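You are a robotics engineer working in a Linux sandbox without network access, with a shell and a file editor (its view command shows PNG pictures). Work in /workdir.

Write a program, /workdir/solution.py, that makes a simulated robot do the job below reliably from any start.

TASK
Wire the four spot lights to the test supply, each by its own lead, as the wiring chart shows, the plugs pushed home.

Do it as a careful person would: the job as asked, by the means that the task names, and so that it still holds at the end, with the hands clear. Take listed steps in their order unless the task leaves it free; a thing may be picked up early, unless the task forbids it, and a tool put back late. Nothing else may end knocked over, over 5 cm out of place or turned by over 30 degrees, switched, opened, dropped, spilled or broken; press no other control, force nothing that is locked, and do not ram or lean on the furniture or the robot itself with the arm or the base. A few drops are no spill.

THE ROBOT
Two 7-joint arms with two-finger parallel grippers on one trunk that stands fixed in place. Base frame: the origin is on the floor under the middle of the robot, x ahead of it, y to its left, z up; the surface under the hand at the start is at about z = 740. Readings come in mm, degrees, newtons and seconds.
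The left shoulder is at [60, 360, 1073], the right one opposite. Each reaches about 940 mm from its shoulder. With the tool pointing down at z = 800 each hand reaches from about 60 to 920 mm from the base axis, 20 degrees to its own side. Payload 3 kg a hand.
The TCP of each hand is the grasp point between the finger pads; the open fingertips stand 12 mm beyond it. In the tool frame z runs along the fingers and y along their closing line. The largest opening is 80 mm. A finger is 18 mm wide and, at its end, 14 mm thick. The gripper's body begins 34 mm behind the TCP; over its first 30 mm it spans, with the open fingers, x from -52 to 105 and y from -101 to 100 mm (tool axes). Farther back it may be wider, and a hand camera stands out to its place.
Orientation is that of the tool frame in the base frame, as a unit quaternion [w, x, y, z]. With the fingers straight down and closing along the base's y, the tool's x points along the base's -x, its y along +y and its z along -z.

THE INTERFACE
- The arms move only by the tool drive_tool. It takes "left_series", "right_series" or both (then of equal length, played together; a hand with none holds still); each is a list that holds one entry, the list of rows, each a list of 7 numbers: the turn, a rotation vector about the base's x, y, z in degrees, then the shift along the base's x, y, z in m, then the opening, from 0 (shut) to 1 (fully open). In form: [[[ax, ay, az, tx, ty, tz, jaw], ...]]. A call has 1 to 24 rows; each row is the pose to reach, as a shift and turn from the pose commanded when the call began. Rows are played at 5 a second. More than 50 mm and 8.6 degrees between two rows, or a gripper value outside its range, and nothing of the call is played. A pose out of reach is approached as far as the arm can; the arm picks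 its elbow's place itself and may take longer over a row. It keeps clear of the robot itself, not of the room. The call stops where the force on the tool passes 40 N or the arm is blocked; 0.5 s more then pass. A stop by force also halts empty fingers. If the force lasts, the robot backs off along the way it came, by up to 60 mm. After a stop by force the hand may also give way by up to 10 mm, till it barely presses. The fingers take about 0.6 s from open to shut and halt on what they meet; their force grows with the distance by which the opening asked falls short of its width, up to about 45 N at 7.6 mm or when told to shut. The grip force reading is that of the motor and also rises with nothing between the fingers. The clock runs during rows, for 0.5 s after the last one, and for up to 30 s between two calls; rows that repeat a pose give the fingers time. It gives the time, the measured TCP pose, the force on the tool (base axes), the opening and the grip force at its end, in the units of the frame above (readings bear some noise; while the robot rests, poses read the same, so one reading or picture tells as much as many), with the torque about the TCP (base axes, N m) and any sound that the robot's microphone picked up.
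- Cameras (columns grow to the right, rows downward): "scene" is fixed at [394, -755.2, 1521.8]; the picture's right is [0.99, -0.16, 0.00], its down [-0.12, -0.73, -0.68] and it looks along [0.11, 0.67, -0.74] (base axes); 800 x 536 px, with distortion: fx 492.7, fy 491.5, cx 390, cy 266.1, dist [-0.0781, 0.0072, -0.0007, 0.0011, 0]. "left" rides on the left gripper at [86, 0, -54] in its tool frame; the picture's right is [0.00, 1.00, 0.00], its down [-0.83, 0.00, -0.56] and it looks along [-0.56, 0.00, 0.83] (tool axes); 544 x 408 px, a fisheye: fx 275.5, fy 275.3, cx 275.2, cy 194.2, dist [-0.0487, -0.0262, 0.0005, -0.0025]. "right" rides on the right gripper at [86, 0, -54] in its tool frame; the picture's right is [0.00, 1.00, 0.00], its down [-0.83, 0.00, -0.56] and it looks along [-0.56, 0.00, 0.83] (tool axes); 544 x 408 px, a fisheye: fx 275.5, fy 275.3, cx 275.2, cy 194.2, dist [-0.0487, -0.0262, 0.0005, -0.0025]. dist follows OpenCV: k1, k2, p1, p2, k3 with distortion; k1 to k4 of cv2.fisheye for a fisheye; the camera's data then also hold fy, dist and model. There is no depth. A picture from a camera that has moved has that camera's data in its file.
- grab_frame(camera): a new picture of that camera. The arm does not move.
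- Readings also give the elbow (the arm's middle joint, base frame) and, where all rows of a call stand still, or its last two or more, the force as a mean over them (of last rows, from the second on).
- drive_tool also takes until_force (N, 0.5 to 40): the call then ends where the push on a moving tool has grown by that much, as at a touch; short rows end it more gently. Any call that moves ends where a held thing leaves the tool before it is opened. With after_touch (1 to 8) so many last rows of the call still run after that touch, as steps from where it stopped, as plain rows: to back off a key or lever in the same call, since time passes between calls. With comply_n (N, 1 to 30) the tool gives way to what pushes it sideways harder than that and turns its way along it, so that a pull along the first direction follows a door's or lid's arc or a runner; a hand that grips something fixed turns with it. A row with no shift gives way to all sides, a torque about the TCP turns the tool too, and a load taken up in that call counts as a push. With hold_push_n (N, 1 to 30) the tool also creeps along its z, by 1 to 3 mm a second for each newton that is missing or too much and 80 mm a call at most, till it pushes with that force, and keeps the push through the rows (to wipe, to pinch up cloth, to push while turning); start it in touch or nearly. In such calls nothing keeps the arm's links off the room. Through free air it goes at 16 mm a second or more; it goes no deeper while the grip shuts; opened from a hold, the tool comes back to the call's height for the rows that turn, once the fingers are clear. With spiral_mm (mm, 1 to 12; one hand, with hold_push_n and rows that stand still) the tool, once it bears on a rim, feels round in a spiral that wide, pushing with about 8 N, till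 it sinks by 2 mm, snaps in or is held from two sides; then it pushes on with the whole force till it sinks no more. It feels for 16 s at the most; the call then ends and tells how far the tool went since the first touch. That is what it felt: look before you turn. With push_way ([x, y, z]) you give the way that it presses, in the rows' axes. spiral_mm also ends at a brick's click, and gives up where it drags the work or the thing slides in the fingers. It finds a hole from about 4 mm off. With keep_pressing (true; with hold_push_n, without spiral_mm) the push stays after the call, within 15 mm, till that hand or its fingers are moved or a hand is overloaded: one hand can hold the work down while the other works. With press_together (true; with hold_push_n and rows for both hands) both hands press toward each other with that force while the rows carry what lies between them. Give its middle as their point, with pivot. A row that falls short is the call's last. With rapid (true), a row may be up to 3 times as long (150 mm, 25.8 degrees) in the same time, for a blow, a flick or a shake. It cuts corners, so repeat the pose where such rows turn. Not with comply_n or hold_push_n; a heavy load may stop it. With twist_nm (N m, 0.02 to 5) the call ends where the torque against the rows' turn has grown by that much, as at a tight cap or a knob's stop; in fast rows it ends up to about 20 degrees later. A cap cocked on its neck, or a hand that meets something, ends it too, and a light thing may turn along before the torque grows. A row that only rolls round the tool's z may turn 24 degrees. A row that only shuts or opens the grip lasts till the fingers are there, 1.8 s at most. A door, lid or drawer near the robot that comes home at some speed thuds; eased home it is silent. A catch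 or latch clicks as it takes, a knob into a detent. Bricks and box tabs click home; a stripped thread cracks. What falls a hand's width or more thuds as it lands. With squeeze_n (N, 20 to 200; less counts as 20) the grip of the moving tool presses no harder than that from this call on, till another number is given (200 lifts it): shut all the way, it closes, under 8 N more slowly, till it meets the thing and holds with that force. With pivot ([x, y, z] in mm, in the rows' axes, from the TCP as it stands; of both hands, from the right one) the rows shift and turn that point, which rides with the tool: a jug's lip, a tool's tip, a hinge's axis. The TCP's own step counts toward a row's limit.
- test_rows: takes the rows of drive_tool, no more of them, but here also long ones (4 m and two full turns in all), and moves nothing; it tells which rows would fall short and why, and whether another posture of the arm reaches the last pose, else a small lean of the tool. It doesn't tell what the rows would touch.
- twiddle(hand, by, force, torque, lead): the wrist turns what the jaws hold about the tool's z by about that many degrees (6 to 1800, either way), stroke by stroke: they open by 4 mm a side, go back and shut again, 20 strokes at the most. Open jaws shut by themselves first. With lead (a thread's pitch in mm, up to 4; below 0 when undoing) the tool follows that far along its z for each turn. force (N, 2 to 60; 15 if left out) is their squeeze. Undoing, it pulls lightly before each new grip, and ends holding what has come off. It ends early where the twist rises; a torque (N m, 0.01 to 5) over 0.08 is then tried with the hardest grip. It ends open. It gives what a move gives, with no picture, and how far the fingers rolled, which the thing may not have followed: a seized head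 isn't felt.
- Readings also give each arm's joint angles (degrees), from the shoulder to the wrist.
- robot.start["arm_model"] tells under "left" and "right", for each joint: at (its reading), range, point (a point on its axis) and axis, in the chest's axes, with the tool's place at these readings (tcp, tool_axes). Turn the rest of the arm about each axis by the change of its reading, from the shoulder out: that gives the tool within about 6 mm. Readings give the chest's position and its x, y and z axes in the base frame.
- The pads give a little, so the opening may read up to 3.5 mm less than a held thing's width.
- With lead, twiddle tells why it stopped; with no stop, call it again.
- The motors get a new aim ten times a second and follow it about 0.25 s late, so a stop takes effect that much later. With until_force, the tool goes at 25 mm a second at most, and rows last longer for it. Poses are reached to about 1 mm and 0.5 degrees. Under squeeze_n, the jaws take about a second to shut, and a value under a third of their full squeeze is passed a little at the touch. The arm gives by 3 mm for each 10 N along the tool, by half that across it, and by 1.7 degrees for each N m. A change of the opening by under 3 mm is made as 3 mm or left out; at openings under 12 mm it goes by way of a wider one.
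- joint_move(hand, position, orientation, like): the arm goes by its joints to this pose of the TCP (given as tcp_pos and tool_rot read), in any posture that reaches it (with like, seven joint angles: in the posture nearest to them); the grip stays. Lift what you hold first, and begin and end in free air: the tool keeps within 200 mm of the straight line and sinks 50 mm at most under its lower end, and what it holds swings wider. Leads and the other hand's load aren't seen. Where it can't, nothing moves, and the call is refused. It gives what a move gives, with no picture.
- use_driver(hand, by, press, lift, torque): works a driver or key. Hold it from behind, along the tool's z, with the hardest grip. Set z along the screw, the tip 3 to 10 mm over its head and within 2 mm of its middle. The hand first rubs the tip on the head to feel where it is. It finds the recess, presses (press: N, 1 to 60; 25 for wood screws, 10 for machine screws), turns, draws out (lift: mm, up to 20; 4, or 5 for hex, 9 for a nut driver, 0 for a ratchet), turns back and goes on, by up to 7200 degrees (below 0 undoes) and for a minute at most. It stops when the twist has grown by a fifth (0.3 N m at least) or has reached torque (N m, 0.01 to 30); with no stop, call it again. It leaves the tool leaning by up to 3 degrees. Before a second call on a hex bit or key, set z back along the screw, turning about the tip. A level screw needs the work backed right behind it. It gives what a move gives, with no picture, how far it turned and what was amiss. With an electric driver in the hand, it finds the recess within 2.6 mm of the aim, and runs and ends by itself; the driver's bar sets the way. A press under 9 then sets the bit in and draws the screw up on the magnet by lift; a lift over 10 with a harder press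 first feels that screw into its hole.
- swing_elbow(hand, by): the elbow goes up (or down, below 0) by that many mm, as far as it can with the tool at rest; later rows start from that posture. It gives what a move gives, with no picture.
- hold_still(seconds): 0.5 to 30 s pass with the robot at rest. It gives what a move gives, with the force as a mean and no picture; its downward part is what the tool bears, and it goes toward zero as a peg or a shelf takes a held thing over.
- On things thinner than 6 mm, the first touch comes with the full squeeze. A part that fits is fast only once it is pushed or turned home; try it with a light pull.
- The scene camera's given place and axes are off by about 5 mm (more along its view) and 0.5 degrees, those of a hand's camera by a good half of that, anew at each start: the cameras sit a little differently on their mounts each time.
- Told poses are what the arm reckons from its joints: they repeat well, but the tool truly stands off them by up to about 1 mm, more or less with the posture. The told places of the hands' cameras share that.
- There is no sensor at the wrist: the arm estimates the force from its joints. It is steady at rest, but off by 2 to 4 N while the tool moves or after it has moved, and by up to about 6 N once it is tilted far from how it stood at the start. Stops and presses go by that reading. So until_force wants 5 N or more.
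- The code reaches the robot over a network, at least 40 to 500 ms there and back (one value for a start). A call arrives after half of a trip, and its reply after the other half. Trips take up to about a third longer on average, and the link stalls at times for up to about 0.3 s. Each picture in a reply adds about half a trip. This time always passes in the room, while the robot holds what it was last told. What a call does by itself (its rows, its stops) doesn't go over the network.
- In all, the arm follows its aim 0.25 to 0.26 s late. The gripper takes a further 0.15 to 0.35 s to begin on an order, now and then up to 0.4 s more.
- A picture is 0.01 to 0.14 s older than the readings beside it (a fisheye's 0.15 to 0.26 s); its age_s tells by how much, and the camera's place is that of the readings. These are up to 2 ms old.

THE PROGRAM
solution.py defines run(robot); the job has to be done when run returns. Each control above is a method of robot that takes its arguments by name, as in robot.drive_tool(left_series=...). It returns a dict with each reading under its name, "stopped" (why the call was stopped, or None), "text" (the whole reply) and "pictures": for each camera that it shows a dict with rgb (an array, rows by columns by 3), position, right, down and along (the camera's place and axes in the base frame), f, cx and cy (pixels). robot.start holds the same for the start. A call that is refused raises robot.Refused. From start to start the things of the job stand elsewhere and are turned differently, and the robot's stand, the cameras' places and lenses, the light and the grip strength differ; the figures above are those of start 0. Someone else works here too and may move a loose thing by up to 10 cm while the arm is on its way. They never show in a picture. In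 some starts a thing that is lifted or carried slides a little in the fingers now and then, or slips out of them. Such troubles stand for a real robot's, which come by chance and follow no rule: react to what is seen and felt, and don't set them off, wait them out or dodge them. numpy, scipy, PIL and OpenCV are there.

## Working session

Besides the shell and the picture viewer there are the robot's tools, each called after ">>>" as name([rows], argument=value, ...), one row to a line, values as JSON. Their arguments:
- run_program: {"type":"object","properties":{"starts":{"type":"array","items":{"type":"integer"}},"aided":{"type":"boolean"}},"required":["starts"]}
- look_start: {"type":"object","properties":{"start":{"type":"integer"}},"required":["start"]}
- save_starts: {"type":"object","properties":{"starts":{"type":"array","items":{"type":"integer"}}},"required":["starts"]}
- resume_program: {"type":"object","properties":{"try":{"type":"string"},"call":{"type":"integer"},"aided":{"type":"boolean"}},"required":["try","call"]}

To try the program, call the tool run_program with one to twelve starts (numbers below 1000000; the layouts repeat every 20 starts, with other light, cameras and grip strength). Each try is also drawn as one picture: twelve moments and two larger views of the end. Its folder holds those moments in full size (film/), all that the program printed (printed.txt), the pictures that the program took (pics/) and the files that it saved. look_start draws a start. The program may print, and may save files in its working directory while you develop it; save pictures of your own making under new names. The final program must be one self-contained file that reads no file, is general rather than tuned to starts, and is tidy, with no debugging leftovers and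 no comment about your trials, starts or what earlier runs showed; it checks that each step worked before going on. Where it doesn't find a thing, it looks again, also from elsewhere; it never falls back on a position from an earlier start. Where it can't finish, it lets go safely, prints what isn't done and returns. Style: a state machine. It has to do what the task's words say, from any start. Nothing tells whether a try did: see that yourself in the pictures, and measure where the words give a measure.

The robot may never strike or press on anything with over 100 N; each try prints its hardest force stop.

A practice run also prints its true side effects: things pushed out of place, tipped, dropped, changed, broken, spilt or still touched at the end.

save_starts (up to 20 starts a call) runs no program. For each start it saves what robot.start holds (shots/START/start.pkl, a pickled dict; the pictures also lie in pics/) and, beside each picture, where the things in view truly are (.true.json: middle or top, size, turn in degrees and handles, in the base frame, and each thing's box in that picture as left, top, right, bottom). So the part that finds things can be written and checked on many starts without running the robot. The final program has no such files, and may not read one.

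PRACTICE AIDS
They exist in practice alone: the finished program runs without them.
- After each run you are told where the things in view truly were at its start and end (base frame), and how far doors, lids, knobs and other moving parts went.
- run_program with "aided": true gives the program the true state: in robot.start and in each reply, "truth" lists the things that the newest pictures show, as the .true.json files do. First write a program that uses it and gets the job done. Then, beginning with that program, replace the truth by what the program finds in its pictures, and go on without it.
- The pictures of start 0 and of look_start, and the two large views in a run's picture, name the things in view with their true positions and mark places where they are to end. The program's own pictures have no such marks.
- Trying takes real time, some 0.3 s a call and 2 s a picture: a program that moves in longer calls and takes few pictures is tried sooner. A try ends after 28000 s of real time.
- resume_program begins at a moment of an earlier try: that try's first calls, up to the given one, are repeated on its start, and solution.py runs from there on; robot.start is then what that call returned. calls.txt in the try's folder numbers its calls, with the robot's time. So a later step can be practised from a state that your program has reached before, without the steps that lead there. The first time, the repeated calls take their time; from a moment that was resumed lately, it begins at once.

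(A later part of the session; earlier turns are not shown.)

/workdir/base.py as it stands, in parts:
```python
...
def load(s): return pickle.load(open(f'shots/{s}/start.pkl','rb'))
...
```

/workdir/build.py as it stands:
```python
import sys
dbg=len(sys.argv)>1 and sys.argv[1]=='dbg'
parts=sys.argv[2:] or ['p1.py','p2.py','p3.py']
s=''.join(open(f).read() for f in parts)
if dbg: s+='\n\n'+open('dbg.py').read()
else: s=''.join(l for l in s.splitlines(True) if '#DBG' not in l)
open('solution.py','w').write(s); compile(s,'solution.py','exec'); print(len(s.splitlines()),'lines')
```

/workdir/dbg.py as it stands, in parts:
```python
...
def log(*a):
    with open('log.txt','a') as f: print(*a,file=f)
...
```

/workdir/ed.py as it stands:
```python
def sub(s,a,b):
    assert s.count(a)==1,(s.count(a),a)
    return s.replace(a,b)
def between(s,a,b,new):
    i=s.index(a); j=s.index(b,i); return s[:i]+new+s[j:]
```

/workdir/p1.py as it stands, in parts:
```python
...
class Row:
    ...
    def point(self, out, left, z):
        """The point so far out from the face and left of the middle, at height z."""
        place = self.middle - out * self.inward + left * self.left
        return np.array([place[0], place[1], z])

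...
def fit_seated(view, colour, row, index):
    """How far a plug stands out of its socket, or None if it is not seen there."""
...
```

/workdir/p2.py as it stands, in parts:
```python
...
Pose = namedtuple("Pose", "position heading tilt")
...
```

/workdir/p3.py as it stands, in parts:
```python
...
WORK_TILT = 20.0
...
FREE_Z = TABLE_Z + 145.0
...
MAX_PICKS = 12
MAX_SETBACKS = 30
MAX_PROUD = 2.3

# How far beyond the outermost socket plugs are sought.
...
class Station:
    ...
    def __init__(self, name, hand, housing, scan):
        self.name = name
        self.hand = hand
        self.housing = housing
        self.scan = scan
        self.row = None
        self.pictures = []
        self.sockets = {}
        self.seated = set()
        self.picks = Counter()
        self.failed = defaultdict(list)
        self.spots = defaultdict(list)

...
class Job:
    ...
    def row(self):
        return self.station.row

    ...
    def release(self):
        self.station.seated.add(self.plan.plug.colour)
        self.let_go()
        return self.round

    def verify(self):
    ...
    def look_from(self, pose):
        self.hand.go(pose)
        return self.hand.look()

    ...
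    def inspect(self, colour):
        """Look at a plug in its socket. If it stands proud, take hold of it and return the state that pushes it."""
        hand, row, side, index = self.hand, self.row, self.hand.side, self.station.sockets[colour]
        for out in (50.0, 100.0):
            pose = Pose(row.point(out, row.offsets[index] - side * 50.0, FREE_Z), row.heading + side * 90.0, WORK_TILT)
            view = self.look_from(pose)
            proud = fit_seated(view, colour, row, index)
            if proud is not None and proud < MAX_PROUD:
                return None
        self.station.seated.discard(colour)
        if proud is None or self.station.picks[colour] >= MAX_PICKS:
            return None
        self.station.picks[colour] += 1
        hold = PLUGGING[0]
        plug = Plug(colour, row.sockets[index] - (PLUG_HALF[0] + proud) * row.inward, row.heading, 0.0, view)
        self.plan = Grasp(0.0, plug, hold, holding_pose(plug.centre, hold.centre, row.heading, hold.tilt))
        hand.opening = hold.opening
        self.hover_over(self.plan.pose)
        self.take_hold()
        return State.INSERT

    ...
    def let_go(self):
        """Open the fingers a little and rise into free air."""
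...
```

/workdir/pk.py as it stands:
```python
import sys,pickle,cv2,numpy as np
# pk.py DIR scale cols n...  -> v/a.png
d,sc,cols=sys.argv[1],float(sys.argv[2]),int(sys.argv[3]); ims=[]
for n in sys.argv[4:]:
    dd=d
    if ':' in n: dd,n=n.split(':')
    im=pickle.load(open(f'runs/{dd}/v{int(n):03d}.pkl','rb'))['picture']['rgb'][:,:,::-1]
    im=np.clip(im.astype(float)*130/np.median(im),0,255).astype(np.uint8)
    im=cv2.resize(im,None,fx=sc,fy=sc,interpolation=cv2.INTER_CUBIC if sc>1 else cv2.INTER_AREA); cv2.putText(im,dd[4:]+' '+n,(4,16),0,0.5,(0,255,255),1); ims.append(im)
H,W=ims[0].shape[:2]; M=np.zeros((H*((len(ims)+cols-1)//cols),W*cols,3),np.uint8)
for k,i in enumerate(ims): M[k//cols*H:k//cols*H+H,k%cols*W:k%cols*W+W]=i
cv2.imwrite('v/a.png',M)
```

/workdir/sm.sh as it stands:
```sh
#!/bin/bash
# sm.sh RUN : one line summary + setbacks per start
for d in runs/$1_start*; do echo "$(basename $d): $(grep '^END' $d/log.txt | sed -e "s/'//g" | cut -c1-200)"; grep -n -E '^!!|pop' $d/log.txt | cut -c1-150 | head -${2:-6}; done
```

```bash
cd /workdir; ./sm.sh 019; for d in runs/019*; do grep -h "^short" $d/log.txt | tr '\n' ' '; echo; grep -h "^seated" $d/log.txt | awk '{printf "%s %s/%s  ", substr($2,1,1), $4, $6}'; echo; done
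```

```text
019_start140: END t 544.8 setbacks 0 {blue: 2, green: 1, yellow: 4, red: 1} {blue: 2, green: 1, red: 2, yellow: 1} []
019_start141: END t 460.2 setbacks 0 {blue: 1, red: 1, green: 1, yellow: 2} {blue: 2, green: 1, red: 1, yellow: 1} []
019_start142: END t 472.6 setbacks 0 {green: 2, blue: 2, red: 1, yellow: 1} {blue: 2, green: 1, red: 1, yellow: 1} []
019_start143: END t 489.2 setbacks 0 {red: 1, blue: 1, green: 1, yellow: 1} {green: 2, red: 2, blue: 1, yellow: 2} []
019_start144: END t 608.9 setbacks 0 {blue: 2, green: 2, red: 2, yellow: 1} {green: 3, blue: 3, red: 1, yellow: 1} []
304:  .r t391 [403.7, -284.9, 945.8] h-90.0 t19.9 F [-1, 1, -1] g 25.0 N0 j [-81, 71, 106, 152, -72, 100, -18] e294   ['heard: pop']
019_start146: END t 510.7 setbacks 0 {blue: 2, red: 2, green: 1, yellow: 1} {blue: 2, red: 1, green: 1, yellow: 1} []
019_start148: END t 610.2 setbacks 0 {green: 2, blue: 2, yellow: 1, red: 1} {blue: 2, green: 2, yellow: 1, red: 1} []
019_start151: END t 484.6 setbacks 0 {blue: 2, green: 1, yellow: 1, red: 1} {green: 2, blue: 2, red: 1, yellow: 2} []
short 0.9 short 0.6 short 0.8 short 0.1 short 0.7 short 0.8 short 0.4 short 0.2 
b -0.4/0.11  g -1.0/0.12  r -1.2/0.13  y -1.1/0.12  r -0.7/0.17  b 0.3/0.14  y -0.7/0.12  g 0.8/0.14  
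short 2.2 short 2.4 short 2.0 short 0.5 short -0.2 short -0.5 short -0.4 short -0.5 
b 0.2/0.12  g 0.2/0.12  r -0.4/0.13  y -0.6/0.12  r -0.6/0.15  b 0.4/0.13  y -1.0/0.11  g -1.6/0.11  
short 2.1 short 1.7 short 1.7 short 1.1 short -0.7 short 0.4 short 1.0 short 0.6 
b -1.8/0.11  g -0.8/0.12  r -1.0/0.13  y -0.6/0.11  r -1.1/0.16  b -0.4/0.13  y -1.2/0.12  g 0.1/0.13  
short 0.4 short 0.3 short 1.3 short -0.1 short 0.5 short 0.7 short 1.1 short 0.2 
b 0.2/0.12  g -0.8/0.11  r -0.9/0.11  y -1.1/0.12  r -1.0/0.16  b 0.6/0.14  y -0.9/0.12  g 0.2/0.13  
short 0.7 short 10.9 short 0.8 short 0.8 short 0.6 short 1.0 short 0.4 short 1.0 short -0.8 short 1.4 
b -1.7/0.11  g 0.0/1.00  g -2.2/1.00  r -2.7/0.11  y -1.9/0.11  b -1.4/0.11  g -2.3/0.11  r -2.1/0.11  y -2.4/0.12  r -0.8/0.15  b -0.8/0.12  y -0.5/0.13  g 0.6/0.12  
short 1.8 short 0.7 short 0.8 short 0.7 short -0.0 short 0.3 short 0.6 short -0.1 
b 0.6/0.12  g -0.4/0.12  r -1.1/0.11  y -1.3/0.11  r -1.2/0.14  b 0.2/0.14  y -1.0/0.12  g -0.2/0.11  
short -0.3 short 0.1 short -0.2 short 0.0 short 0.3 short 0.2 short 0.1 short 0.1 
b -0.3/0.12  g -1.0/0.12  r -1.4/0.11  y -1.1/0.11  r -1.0/0.15  b -0.2/0.13  y -1.0/0.11  g -0.7/0.11  
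short 0.7 short 0.8 short 1.1 short 1.1 short 1.7 short 1.1 short 0.8 short 0.4 
b 0.4/0.12  g 0.5/0.12  r -0.5/0.13  y -1.1/0.11  r -1.1/0.15  b -1.7/0.12  y -0.8/0.13  g -1.5/0.11  
```

```bash
cd /workdir && sed -n 262,345p runs/019_start144/log.txt | sed -e 's/ j \[[^]]*\]//' | cut -c1-190; tail -48 runs/019_start144/log.txt | grep -E "shot|seated|==" | tr '\n' ';' | cut -c1-900
```

```text
hover [([442.6, -375.4, 747.0], -95, 0.14, [0.1, 2.6, 0.0], '')]
plan green cost -0.0 0.0 20.0 [1.0, 0.0, 11.0]
  .r t326 [443.4, -362.3, 779.1] h-95.1 t20.0 F [0, 3, 0] g 24.8 N0 e279 {'until_force': 10.0}  
== GRASP lamp green
  .r t327 [442.7, -370.6, 757.8] h-95.1 t19.9 F [0, 2, 0] g 24.8 N0 e279 {'until_force': 8.0}  
  .r t329 [443.1, -370.8, 757.8] h-95.1 t19.9 F [-1, 2, 0] g 13.4 N16 e279 {'squeeze_n': 20.0}  
  .r t330 [443.1, -370.8, 757.8] h-95.1 t19.9 F [-1, 2, 0] g 16.4 N0 e279 {'squeeze_n': 200.0}  
  .r t332 [443.0, -370.7, 757.9] h-95.1 t19.9 F [-1, 2, 0] g 13.6 N27 e279   
== CARRY lamp green
  .r t344 [495.4, -196.9, 811.9] h-0.3 t20.0 F [-1, 2, 0] g 13.4 N27 e293 {'until_force': 14.0}  
  shot 40 right
held green ahead 1.0 pitch -2.3 bleed -0.95 
  .r t347 [538.5, -196.8, 790.4] h-0.7 t22.4 F [0, 1, 1] g 13.4 N27 e287 {'until_force': 14.0}  
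== INSERT lamp green
  .r t350 [553.4, -196.9, 790.1] h-0.1 t22.1 F [-2, 3, -1] g 13.2 N27 e284 {'until_force': 22.0} TOUCH ['heard: snap']
short 1.0
== RELEASE lamp green
  .r t352 [553.4, -196.8, 790.1] h-0.2 t22.1 F [-1, 3, -1] g 25.2 N0 e284   
  .r t353 [542.4, -197.3, 886.1] h-0.2 t22.1 F [-2, 1, -1] g 25.2 N0 e284   
== CHOOSE lamp None
  .r t356 [404.3, -285.1, 944.8] h-90.5 t20.0 F [-1, 1, 0] g 25.2 N0 e262   
  shot 41 right
found [('yellow', [182.0, -75.0], -87, 0.16, ''), ('red', [136.0, -15.0], -85, 0.16, ''), ('blue', [62.0, -10.0], -65, 0.17, '')]
== APPROACH lamp blue
  .r t361 [490.8, -257.0, 884.9] h-154.9 t-21.7 F [-1, 2, 0] g 38.2 N0 e298   
  .r t365 [491.7, -257.2, 803.4] h-154.8 t-21.9 F [-2, 0, 1] g 38.2 N0 e306 {'until_force': 10.0}  
  shot 42 right
hover [([514.0, -244.9, 747.0], -68, 0.11, [2.0, 2.6, 0.0], '')]
plan blue cost 3.2 -90.0 -22 [0.0, 0.0, 16.0]
  .r t369 [500.0, -250.3, 783.8] h-158.1 t-22.2 F [-2, 0, 1] g 38.2 N0 e308 {'until_force': 10.0}  
== GRASP lamp blue
  .r t371 [508.2, -247.2, 764.1] h-157.7 t-22.1 F [-2, 2, 2] g 38.2 N0 e307 {'until_force': 8.0} TOUCH 
  .r t373 [507.9, -247.3, 764.4] h-158.0 t-22.1 F [-2, 2, 4] g 27.0 N16 e307 {'squeeze_n': 20.0}  
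  .r t374 [507.8, -247.4, 763.8] h-158.0 t-22.1 F [-1, 0, 2] g 29.8 N0 e308 {'squeeze_n': 200.0}  
  .r t376 [507.7, -247.4, 763.9] h-157.9 t-22.1 F [-1, 2, 0] g 26.8 N27 e308   
== SET_DOWN lamp blue
spot [170.0, 33.0, 751.0]
  .r t382 [404.7, -204.4, 798.4] h-185.4 t0.2 F [-1, 1, 0] g 26.8 N27 e305 {'until_force': 14.0}  
  .r t384 [404.3, -204.7, 769.1] h-185.4 t-0.1 F [0, 3, 0] g 26.8 N28 e307 {'until_force': 8.0}  
  .r t386 [404.4, -204.8, 769.1] h-185.4 t-0.3 F [0, 2, 0] g 37.8 N0 e307   
  .r t387 [425.3, -206.0, 882.8] h-185.6 t-0.1 F [4, 1, -7] g 38.0 N0 e298   
== CHOOSE lamp None
  .r t391 [403.7, -284.9, 945.8] h-90.0 t19.9 F [-1, 1, -1] g 25.0 N0 e294   ['heard: pop']
  shot 43 right
found [('red', [139.0, 4.0], -81, 0.16, ''), ('yellow', [181.0, -75.0], -84, 0.16, ''), ('blue', [193.0, 19.0], -81, 0.19, '')]
== APPROACH lamp blue
  .r t395 [423.4, -213.5, 885.6] h-170.9 t30.0 F [-1, 1, 0] g 38.0 N0 e277   
  .r t399 [411.2, -212.9, 800.0] h-170.7 t29.9 F [-2, 1, 1] g 38.0 N0 e284 {'until_force': 10.0}  
  shot 44 right
hover [([379.4, -220.2, 747.0], -80, 0.12, [-1.6, -1.8, 0.0], '')]
plan blue cost 6.6 -83.0 30 [0.0, 0.0, 16.0]
  .r t402 [398.2, -214.8, 781.5] h-163.0 t30.0 F [-1, -1, -2] g 38.0 N0 e283 {'until_force': 10.0}  
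== GRASP lamp blue
  .r t404 [386.8, -217.7, 761.1] h-163.0 t30.1 F [0, 1, 0] g 38.0 N0 e285 {'until_force': 8.0}  
  .r t406 [387.3, -217.6, 761.6] h-163.1 t30.1 F [0, 2, 2] g 27.0 N16 e285 {'squeeze_n': 20.0}  
  .r t407 [387.4, -217.5, 760.9] h-163.1 t30.1 F [0, 1, -1] g 30.0 N0 e285 {'squeeze_n': 200.0}  
  .r t409 [386.9, -217.4, 760.9] h-163.1 t30.1 F [0, 2, -2] g 26.8 N27 e285   
== SET_DOWN lamp blue
spot [128.0, -57.0, 751.0]
  .r t415 [445.7, -295.1, 797.1] h-178.3 t-0.1 F [0, 2, -2] g 26.8 N27 e287 {'until_force': 14.0}  
  .r t417 [445.8, -294.2, 767.1] h-178.3 t-0.1 F [0, 1, -1] g 26.8 N27 e290 {'until_force': 8.0}  
  .r t418 [445.5, -294.2, 767.0] h-178.3 t-0.1 F [-2, 1, 0] g 37.8 N0 e289   
  .r t420 [444.8, -293.9, 884.8] h-178.3 t-0.1 F [0, 2, 0] g 37.8 N0 e279   
== CHOOSE lamp None
  .r t423 [404.5, -285.7, 945.3] h-90.4 t20.0 F [0, 1, 0] g 24.8 N0 e275   
  shot 45 right
found [('red', [139.0, 5.0], -80, 0.13, ''), ('blue', [127.0, -44.0], -89, 0.15, ''), ('yellow', [182.0, -75.0], -84, 0.16, '')]
== APPROACH lamp blue
  .r t425 [446.6, -261.2, 884.9] h-89.6 t20.1 F [-2, 1, -2] g 24.8 N0 e262   
  .r t429 [446.6, -261.5, 798.9] h-89.1 t19.9 F [-1, -1, -1] g 24.8 N0 e263 {'until_force': 10.0}  
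  shot 46 right
hover [([445.6, -280.6, 747.0], -88, 0.13, [-1.6, 1.0, 0.0], '')]
plan blue cost 0.0 0.0 20.0 [1.0, 0.0, 11.0]
  .r t432 [445.7, -267.7, 780.0] h-88.6 t19.9 F [1, 1, 2] g 24.8 N0 e262 {'until_force': 10.0}  
== GRASP lamp blue
  .r t434 [445.8, -276.7, 756.7] h-88.2 t19.9 F [-1, 1, -1] g 24.8 N0 e262 {'until_force': 8.0}  
  .r t436 [445.3, -276.4, 756.8] h-88.1 t19.9 F [0, 0, 0] g 13.6 N17 e262 {'squeeze_n': 20.0}  
  .r t437 [445.3, -276.5, 756.8] h-88.1 t19.9 F [0, 0, 0] g 17.6 N0 e262 {'squeeze_n': 200.0}  
  .r t438 [445.3, -276.4, 756.9] h-88.1 t19.9 F [0, 0, 0] g 13.4 N27 e262   
== CARRY lamp blue
  .r t450 [496.1, -114.3, 812.0] h-0.4 t20.2 F [-2, 1, -2] g 13.4 N27 e274 {'until_force': 14.0}  
  shot 47 right
held blue ahead 1.2 pitch -2.7 bleed -0.75 
  .r t453 [539.1, -114.8, 789.2] h-0.3 t22.8 F [-1, 0, 1] g 13.4 N27 e265 {'until_force': 14.0}  
  shot 61 right;== INSERT lamp green;== RELEASE lamp green;== CHOOSE lamp None;== NEXT_ROUND lamp None;== VERIFY lamp None;  shot 62 right;seated blue proud -1.4 misfit 0.11 ;  shot 63 right;seated green proud -2.3 misfit 0.11 ;  shot 64 right;seated red proud -2.1 misfit 0.11 ;  shot 65 right;seated yellow proud -2.4 misfit 0.12 ;== NEXT_ROUND lamp None;== VERIFY supply None;  shot 66 left;seated red proud -0.8 misfit 0.15 ;  shot 67 left;seated blue proud -0.8 misfit 0.12 ;  shot 68 left;seated yellow proud -0.5 misfit 0.13 ;  shot 69 left;seated green proud 0.6 misfit 0.12 ;== NEXT_ROUND supply None;== FINISH supply None;
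```

```bash
cd /workdir && python3 pk.py 019_start144 0.95 3 41 42 43 45 62 69
```

```text
(no output)
```

View /workdir/v/a.png

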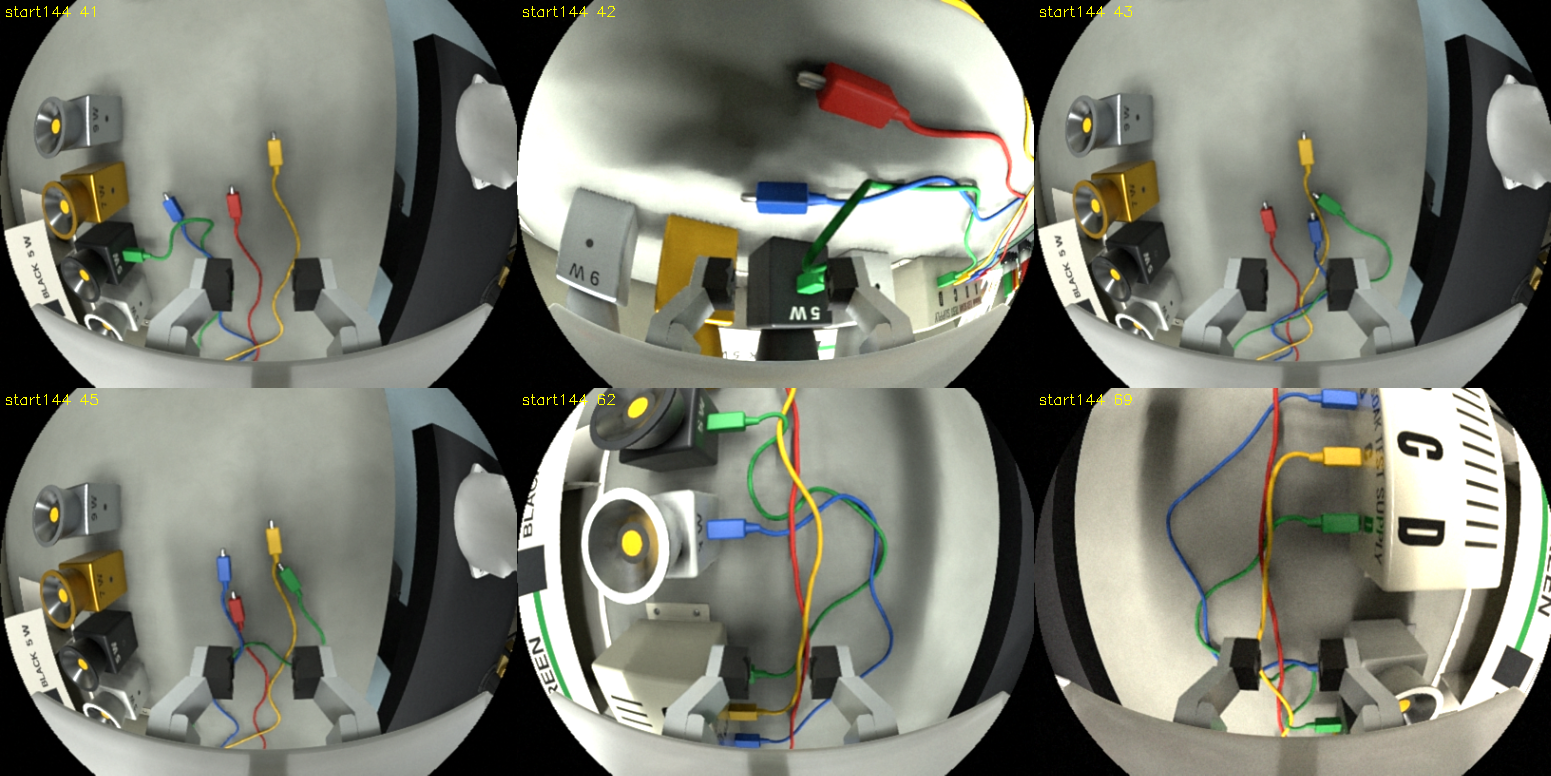

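```bash
cd /workdir && grep -n -B9 -A12 "short 10.9" runs/019_start144/log.txt | sed -e 's/ j \[[^]]*\]//' | cut -c1-260
```

```text
151-  .l t181 [441.8, -65.4, 756.5] h121.2 t19.9 F [-2, -1, -1] g 17.6 N0 e182 {'squeeze_n': 200.0}  
152-  .l t182 [441.8, -65.4, 756.4] h121.2 t19.9 F [-2, -1, -1] g 13.4 N27 e182   
153-== CARRY supply green
154-  .l t187 [496.3, 9.1, 812.4] h0.2 t19.8 F [0, -2, -2] g 13.4 N27 e220   
155-  shot 28 left
156-held green ahead 6.2 pitch -2.3 bleed -0.65 
157-  .l t189 [533.9, 9.2, 787.4] h-0.4 t22.5 F [0, -1, -1] g 13.4 N28 e213   
158-== INSERT supply green
159-  .l t192 [539.2, 8.8, 787.5] h-0.3 t22.1 F [-2, 0, -1] g 13.4 N27 e213 {'until_force': 22.0} TOUCH 
160:short 10.9
161-  .l t202 [544.2, 11.6, 785.9] h-1.4 t21.4 F [1, -2, -1] g 13.6 N27 e210 {'hold_push_n': 10.0, 'spiral_mm': 4.0, 'push_way': [0.9999915329004396, -0.004115109649678432, 0.0]} stopped in row 3 (left hand): it sank and bears again, or is held from two sides;
162-  .l t204 [549.3, 10.7, 785.6] h-1.5 t21.4 F [-1, -4, -3] g 13.4 N27 e207 {'until_force': 25.0} TOUCH ['heard: snap']
163-short 0.8
164-== RELEASE supply green
165-  .l t205 [549.4, 11.6, 785.7] h-1.4 t21.4 F [0, -2, -2] g 25.4 N0 e207   
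166-  .l t207 [538.7, 13.8, 885.3] h-1.0 t21.4 F [1, -1, -3] g 25.4 N0 e204   
167-== CHOOSE supply None
168-  .l t210 [404.9, 85.0, 945.2] h89.7 t19.8 F [0, -1, -1] g 25.4 N0 e152   
169-  .l t211 [405.0, 84.7, 945.7] h89.6 t19.8 F [-1, -1, -2] g 25.4 N0 e219 joint_move  
170-  shot 29 left
171-found [('yellow', [189.0, 84.0], 88, 0.17, ''), ('red', [159.0, -51.0], 86, 0.2, '')]
172-== APPROACH supply red
```

```bash
cd /workdir && awk '$2>186 && $2<213' runs/019_start144/calls.txt | tr '\n' ';'; echo; awk '$2>380 && $2<393' runs/019_start144/calls.txt | tr '\n' ';'; cp solution.py bak_0645.py; python3 pk.py 019_start144 0.95 3 27 28 29 30 31 34; python3 - <<'E'
import pickle
p=pickle.load(open('/workdir/runs/016_start102/v030.pkl','rb'))
print([t for t in p['truth'] if 'plug' in t['name']][:3])
E
```

```text
103 187.1 s drive_tool;104 187.2 s grab_frame;105 189.4 s drive_tool;106 191.7 s drive_tool;107 201.5 s drive_tool;108 203.9 s drive_tool;109 205.3 s drive_tool;110 206.9 s drive_tool;111 210.2 s drive_tool;112 211.4 s joint_move;113 211.5 s grab_frame;
189 382.3 s drive_tool;190 384.1 s drive_tool;191 385.5 s drive_tool;192 387.3 s drive_tool;193 390.7 s drive_tool;194 390.9 s grab_frame;[{'name': 'red plug', 'centre': [561.0, 210.0, 780.0], 'size': [14.0, 14.0, 48.0], 'yaw': 82.0, 'tilt': 90, 'foot_top_z': [773.0, 787.0]}, {'name': 'red plug', 'centre': [367.0, -191.0, 747.0], 'size': [14.0, 14.0, 48.0], 'yaw': 106.0, 'tilt': 90, 'foot_top_z': [740.0, 754.0]}, {'name': 'blue plug', 'centre': [561.0, 160.0, 780.0], 'size': [14.0, 14.0, 48.0], 'yaw': -38.0, 'tilt': 90, 'foot_top_z': [773.0, 787.0]}]
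```

View /workdir/v/a.png

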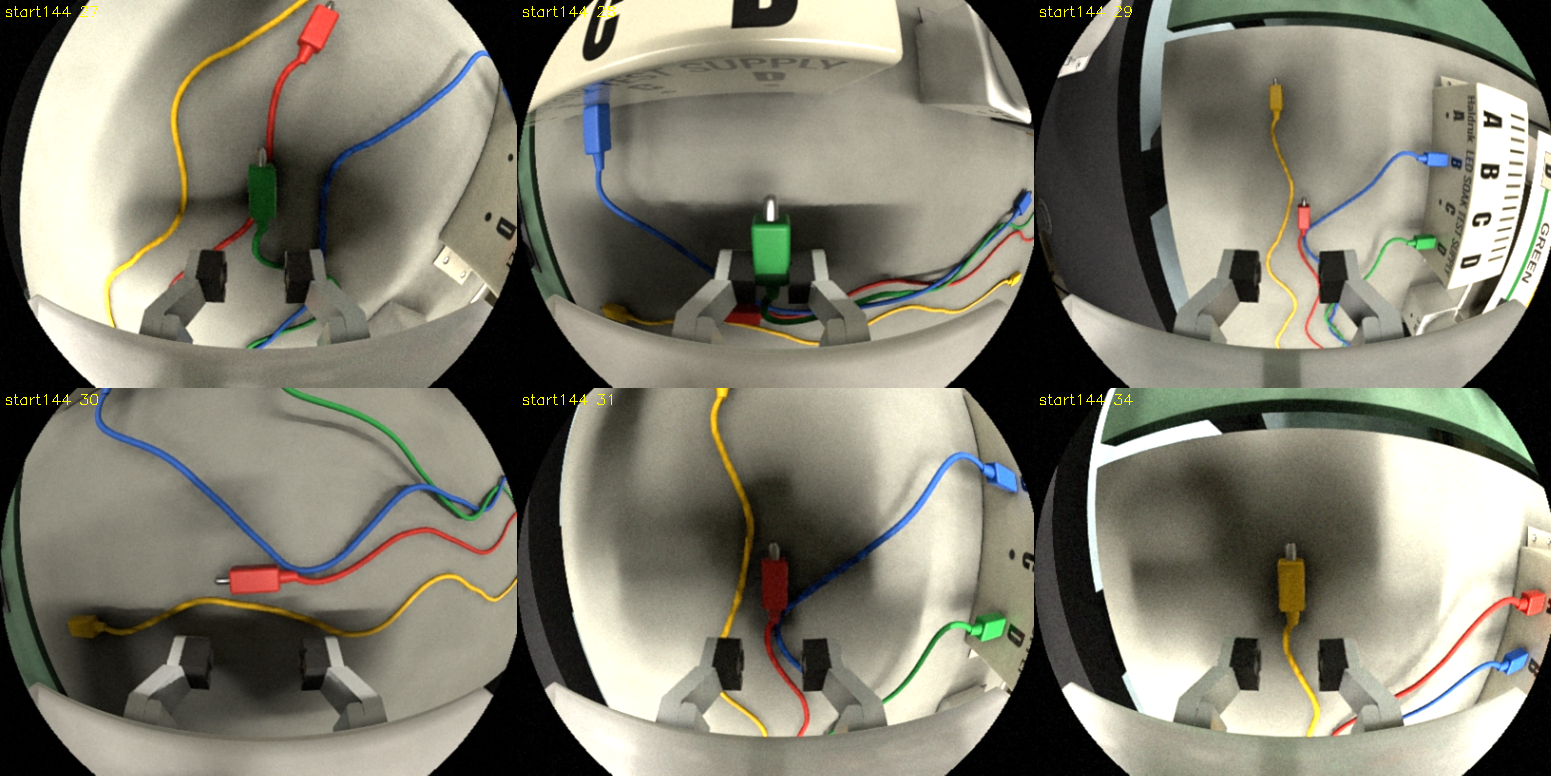

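```bash
cd /workdir && cat > solution.py <<'E'
def run(robot):
    r = robot.grab_frame(camera="scene")
    T = r["truth"]; T = T["things"] if isinstance(T, dict) else T
    print([(t["name"][0], t["centre"], t["tilt"]) for t in T if "plug" in t["name"] and t["centre"][2] > 770])
E
```

```text
(no output)
```

>>> resume_program(try="019_start144", call=112, aided=true)

```text
start 144: the program ran to its end; ended at 212 s after 1 calls; force stops 0; side effects: none; picture: runs/020_start144/film.png
truly, at the start (base frame, mm): red lead middle [444.0, -206.0, 743.0]; red plug middle [417.0, 34.0, 747.0], turned 16.0 degrees; red plug middle [471.0, -445.0, 747.0], turned 16.0 degrees; blue lead middle [535.0, -85.0, 744.0]; blue plug middle [540.0, 140.0, 747.0], turned 0.0 degrees; blue plug middle [530.0, -309.0, 747.0], turned -87.0 degrees; yellow lead middle [389.0, -71.0, 743.0]; yellow plug middle [386.0, 170.0, 747.0], turned 8.0 degrees; yellow plug middle [391.0, -312.0, 747.0], turned 10.0 degrees; green lead middle [523.0, -217.0, 744.0]; green plug middle [528.0, 5.0, 747.0], turned -87.0 degrees; green plug middle [526.0, -442.0, 747.0], turned 8.0 degrees; wiring chart middle [805.0, -52.0, 908.0], turned -97.0 degrees; green stick lamp middle [544.0, 361.0, 803.0], turned -170.0 degrees; red stick lamp middle [480.0, 361.0, 803.0], turned -130.0 degrees; red stick lamp middle [544.0, 425.0, 803.0], turned -10.0 degrees
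truly, at the end (base frame, mm): red lead middle [442.0, -206.0, 743.0]; red plug middle [416.0, 34.0, 747.0], turned -6.0 degrees; red plug middle [471.0, -445.0, 747.0], turned 20.0 degrees; blue lead middle [468.0, -41.0, 753.0]; blue plug middle [561.0, 110.0, 779.0], turned 7.0 degrees; blue plug middle [511.0, -248.0, 748.0], turned -141.0 degrees; yellow lead middle [389.0, -71.0, 743.0]; yellow plug middle [386.0, 170.0, 747.0], turned 8.0 degrees; yellow plug middle [391.0, -312.0, 747.0], turned 10.0 degrees; green lead middle [486.0, -165.0, 751.0]; green plug middle [561.0, 10.0, 780.0], turned -142.0 degrees; green plug middle [515.0, -388.0, 747.0], turned 60.0 degrees; guard nut middle [355.0, -605.0, 746.0], turned -90.0 degrees; fan motor middle [340.0, -700.0, 797.0], turned -82.0 degrees; bowl guard middle [520.0, -620.0, 759.0], turned -90.0 degrees; green stick lamp middle [416.0, 361.0, 803.0], turned 30.0 degrees
[('b', [561.0, 110.0, 779.0], 92), ('g', [561.0, 10.0, 780.0], 90)]
```

>>> resume_program(try="019_start144", call=194, aided=true)

```text
start 144: the program ran to its end; ended at 391 s after 1 calls; force stops 0; side effects: none; picture: runs/021_start144/film.png
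truly, at the start (base frame, mm): red lead middle [444.0, -206.0, 743.0]; red plug middle [417.0, 34.0, 747.0], turned 16.0 degrees; red plug middle [471.0, -445.0, 747.0], turned 16.0 degrees; blue lead middle [535.0, -85.0, 744.0]; blue plug middle [540.0, 140.0, 747.0], turned 0.0 degrees; blue plug middle [530.0, -309.0, 747.0], turned -87.0 degrees; yellow lead middle [389.0, -71.0, 743.0]; yellow plug middle [386.0, 170.0, 747.0], turned 8.0 degrees; yellow plug middle [391.0, -312.0, 747.0], turned 10.0 degrees; green lead middle [523.0, -217.0, 744.0]; green plug middle [528.0, 5.0, 747.0], turned -87.0 degrees; green plug middle [526.0, -442.0, 747.0], turned 8.0 degrees; wiring chart middle [805.0, -52.0, 908.0], turned -97.0 degrees; green stick lamp middle [544.0, 361.0, 803.0], turned -170.0 degrees; red stick lamp middle [480.0, 361.0, 803.0], turned -130.0 degrees; red stick lamp middle [544.0, 425.0, 803.0], turned -10.0 degrees
truly, at the end (base frame, mm): red lead middle [433.0, -3.0, 749.0]; red plug middle [561.0, 160.0, 779.0], turned 21.0 degrees; red plug middle [433.0, -234.0, 747.0], turned 108.0 degrees; blue lead middle [427.0, -27.0, 753.0]; blue plug middle [561.0, 110.0, 780.0], turned 8.0 degrees; blue plug middle [379.0, -220.0, 747.0], turned -82.0 degrees; yellow lead middle [413.0, -86.0, 750.0]; yellow plug middle [561.0, 60.0, 779.0], turned 17.0 degrees; yellow plug middle [391.0, -312.0, 747.0], turned 73.0 degrees; green lead middle [386.0, -110.0, 756.0]; green plug middle [559.0, 9.0, 780.0], turned 156.0 degrees; green plug middle [365.0, -252.0, 749.0], turned -126.0 degrees; red stick lamp middle [416.0, 425.0, 803.0], turned 150.0 degrees; green stick lamp middle [416.0, 361.0, 803.0], turned 30.0 degrees; green stick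 lamp middle [416.0, 489.0, 803.0], turned -50.0 degrees; red stick lamp middle [480.0, 425.0, 803.0], turned -90.0 degrees
[('r', [561.0, 160.0, 779.0], 92), ('b', [561.0, 110.0, 780.0], 91), ('y', [561.0, 60.0, 779.0], 92), ('g', [559.0, 9.0, 780.0], 89)]
```

```bash
cd /workdir && cat > solution.py <<'E'
import numpy as np
def run(robot):
    def mv(dx, n=2, **o):
        rows = [[0,0,0,dx*(k+1)/n/1000,0,0,0] for k in range(n)] + ([] if o else [[0,0,0,dx/1000,0,0,0]]*2)
        r = robot.drive_tool(left_series=[rows], **o)
        s = [l[7:] for l in r["text"].splitlines() if l.startswith("heard")]
        return "%.1f/%.0f%s" % (r["left_tcp_pos"][0], r["left_force"][0], s or "")
    def truth():
        r = robot.grab_frame(camera="left")
        T = r["truth"]; T = T["things"] if isinstance(T, dict) else T
        return [t["centre"][0] for t in T if t["name"] == "green plug" and t["centre"][2] > 770]
    print(mv(0), truth())
    for d in (3, 4, 5, 6, 7, 8):
        out = [mv(-1.0) for _ in range(d)]
        print(d, out, truth(), "push", mv(16, 8, until_force=22.0), mv(0))
E
```

```text
(no output)
```

>>> resume_program(try="019_start144", call=108, aided=true)

```text
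start 144: the program ran to its end; ended at 276 s after 53 calls; force stops 0; side effects: soak green lead a is still touched; picture: runs/022_start144/film.png
truly, at the start (base frame, mm): red lead middle [444.0, -206.0, 743.0]; red plug middle [417.0, 34.0, 747.0], turned 16.0 degrees; red plug middle [471.0, -445.0, 747.0], turned 16.0 degrees; blue lead middle [535.0, -85.0, 744.0]; blue plug middle [540.0, 140.0, 747.0], turned 0.0 degrees; blue plug middle [530.0, -309.0, 747.0], turned -87.0 degrees; yellow lead middle [389.0, -71.0, 743.0]; yellow plug middle [386.0, 170.0, 747.0], turned 8.0 degrees; yellow plug middle [391.0, -312.0, 747.0], turned 10.0 degrees; green lead middle [523.0, -217.0, 744.0]; green plug middle [528.0, 5.0, 747.0], turned -87.0 degrees; green plug middle [526.0, -442.0, 747.0], turned 8.0 degrees; wiring chart middle [805.0, -52.0, 908.0], turned -97.0 degrees; green stick lamp middle [544.0, 361.0, 803.0], turned -170.0 degrees; red stick lamp middle [480.0, 361.0, 803.0], turned -130.0 degrees; red stick lamp middle [544.0, 425.0, 803.0], turned -10.0 degrees
truly, at the end (base frame, mm): red lead middle [442.0, -206.0, 743.0]; red plug middle [416.0, 34.0, 747.0], turned -7.0 degrees; red plug middle [471.0, -445.0, 747.0], turned 20.0 degrees; blue lead middle [468.0, -41.0, 752.0]; blue plug middle [511.0, -248.0, 748.0], turned -137.0 degrees; yellow lead middle [389.0, -71.0, 743.0]; yellow plug middle [386.0, 170.0, 747.0], turned 8.0 degrees; yellow plug middle [391.0, -312.0, 747.0], turned 10.0 degrees; green lead middle [486.0, -165.0, 751.0]; green plug middle [561.0, 10.0, 780.0], turned -49.0 degrees; green plug middle [515.0, -388.0, 747.0], turned 55.0 degrees; guard nut middle [355.0, -605.0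, 746.0], turned -90.0 degrees; wiring chart middle [805.0, -52.0, 908.0], turned -97.0 degrees; fan motor middle [340.0, -700.0, 797.0], turned -82.0 degrees; bowl guard middle [520.0, -620.0, 759.0], turned -90.0 degrees; green stick lamp middle [416.0, 361.0, 803.0], turned 30.0 degrees
549.5/-1 [561.0]
3 ['549.5/2', '549.4/4', '549.4/6'] [561.0] push 549.5/-2 549.5/-1
4 ['549.5/2', '549.4/4', '549.4/4', '549.4/6'] [561.0] push 549.6/-2 549.6/-2
5 ['549.5/2', '549.5/4', '549.5/4', '549.4/6', '548.7/8'] [560.0] push 549.4/0 549.4/-0
6 ['549.4/2', '549.3/5', '549.3/5', '549.2/7', '547.8/8', '546.9/8'] [558.0] push 549.5/-2 549.5/-2
7 ['549.4/1', '549.4/4', '549.4/6', '549.3/6', '548.0/7', '547.0/7', '546.3/7'] [558.0] push 549.4/-3 549.3/-3
8 ['549.3/-0', '549.3/2', '549.3/5', '548.7/7', '548.1/7', '547.3/7', '546.0/8', "541.8/0['pop']"] [553.0] push 549.4/-2['snap'] 549.4/-1
```

```bash
cd /workdir && python3 - <<'E'
from ed import *
s=open('p3.py').read()
s=sub(s,"MAX_PROUD = 2.3\n","\n# How far a seated plug may seem to stand out, and how much farther than just after it was pushed home.\nMAX_PROUD = 2.3\nMAX_CREEP = 0.9\n")
s=sub(s,"        self.seated = set()\n","        self.seated = {}\n")
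s=sub(s,"""        self.station.seated.add(self.plan.plug.colour)
        self.let_go()
        return self.round
""","""        colour = self.plan.plug.colour
        self.station.seated[colour] = {}
        self.let_go()
        return self.inspect(colour) or self.round
""")
s=between(s,"        for out in (50.0, 100.0):\n","        if proud is None or self.station.picks[colour] >= MAX_PICKS:","""        first_seen = self.station.seated[colour]
        for out in (50.0, 100.0):
            pose = Pose(row.point(out, row.offsets[index] - side * 50.0, FREE_Z), row.heading + side * 90.0, WORK_TILT)
            view = self.look_from(pose)
            proud = fit_seated(view, colour, row, index)
            if proud is not None:
                log("creep", self.station.name, colour, "%.2f" % (proud - first_seen.get(out, np.nan)))  #DBG
                if proud < min(MAX_PROUD, first_seen.setdefault(out, proud) + MAX_CREEP):
                    return None
                break
        del self.station.seated[colour]
""")
open('p3.py','w').write(s)
E
python3 build.py dbg
```

```text
1225 lines
```

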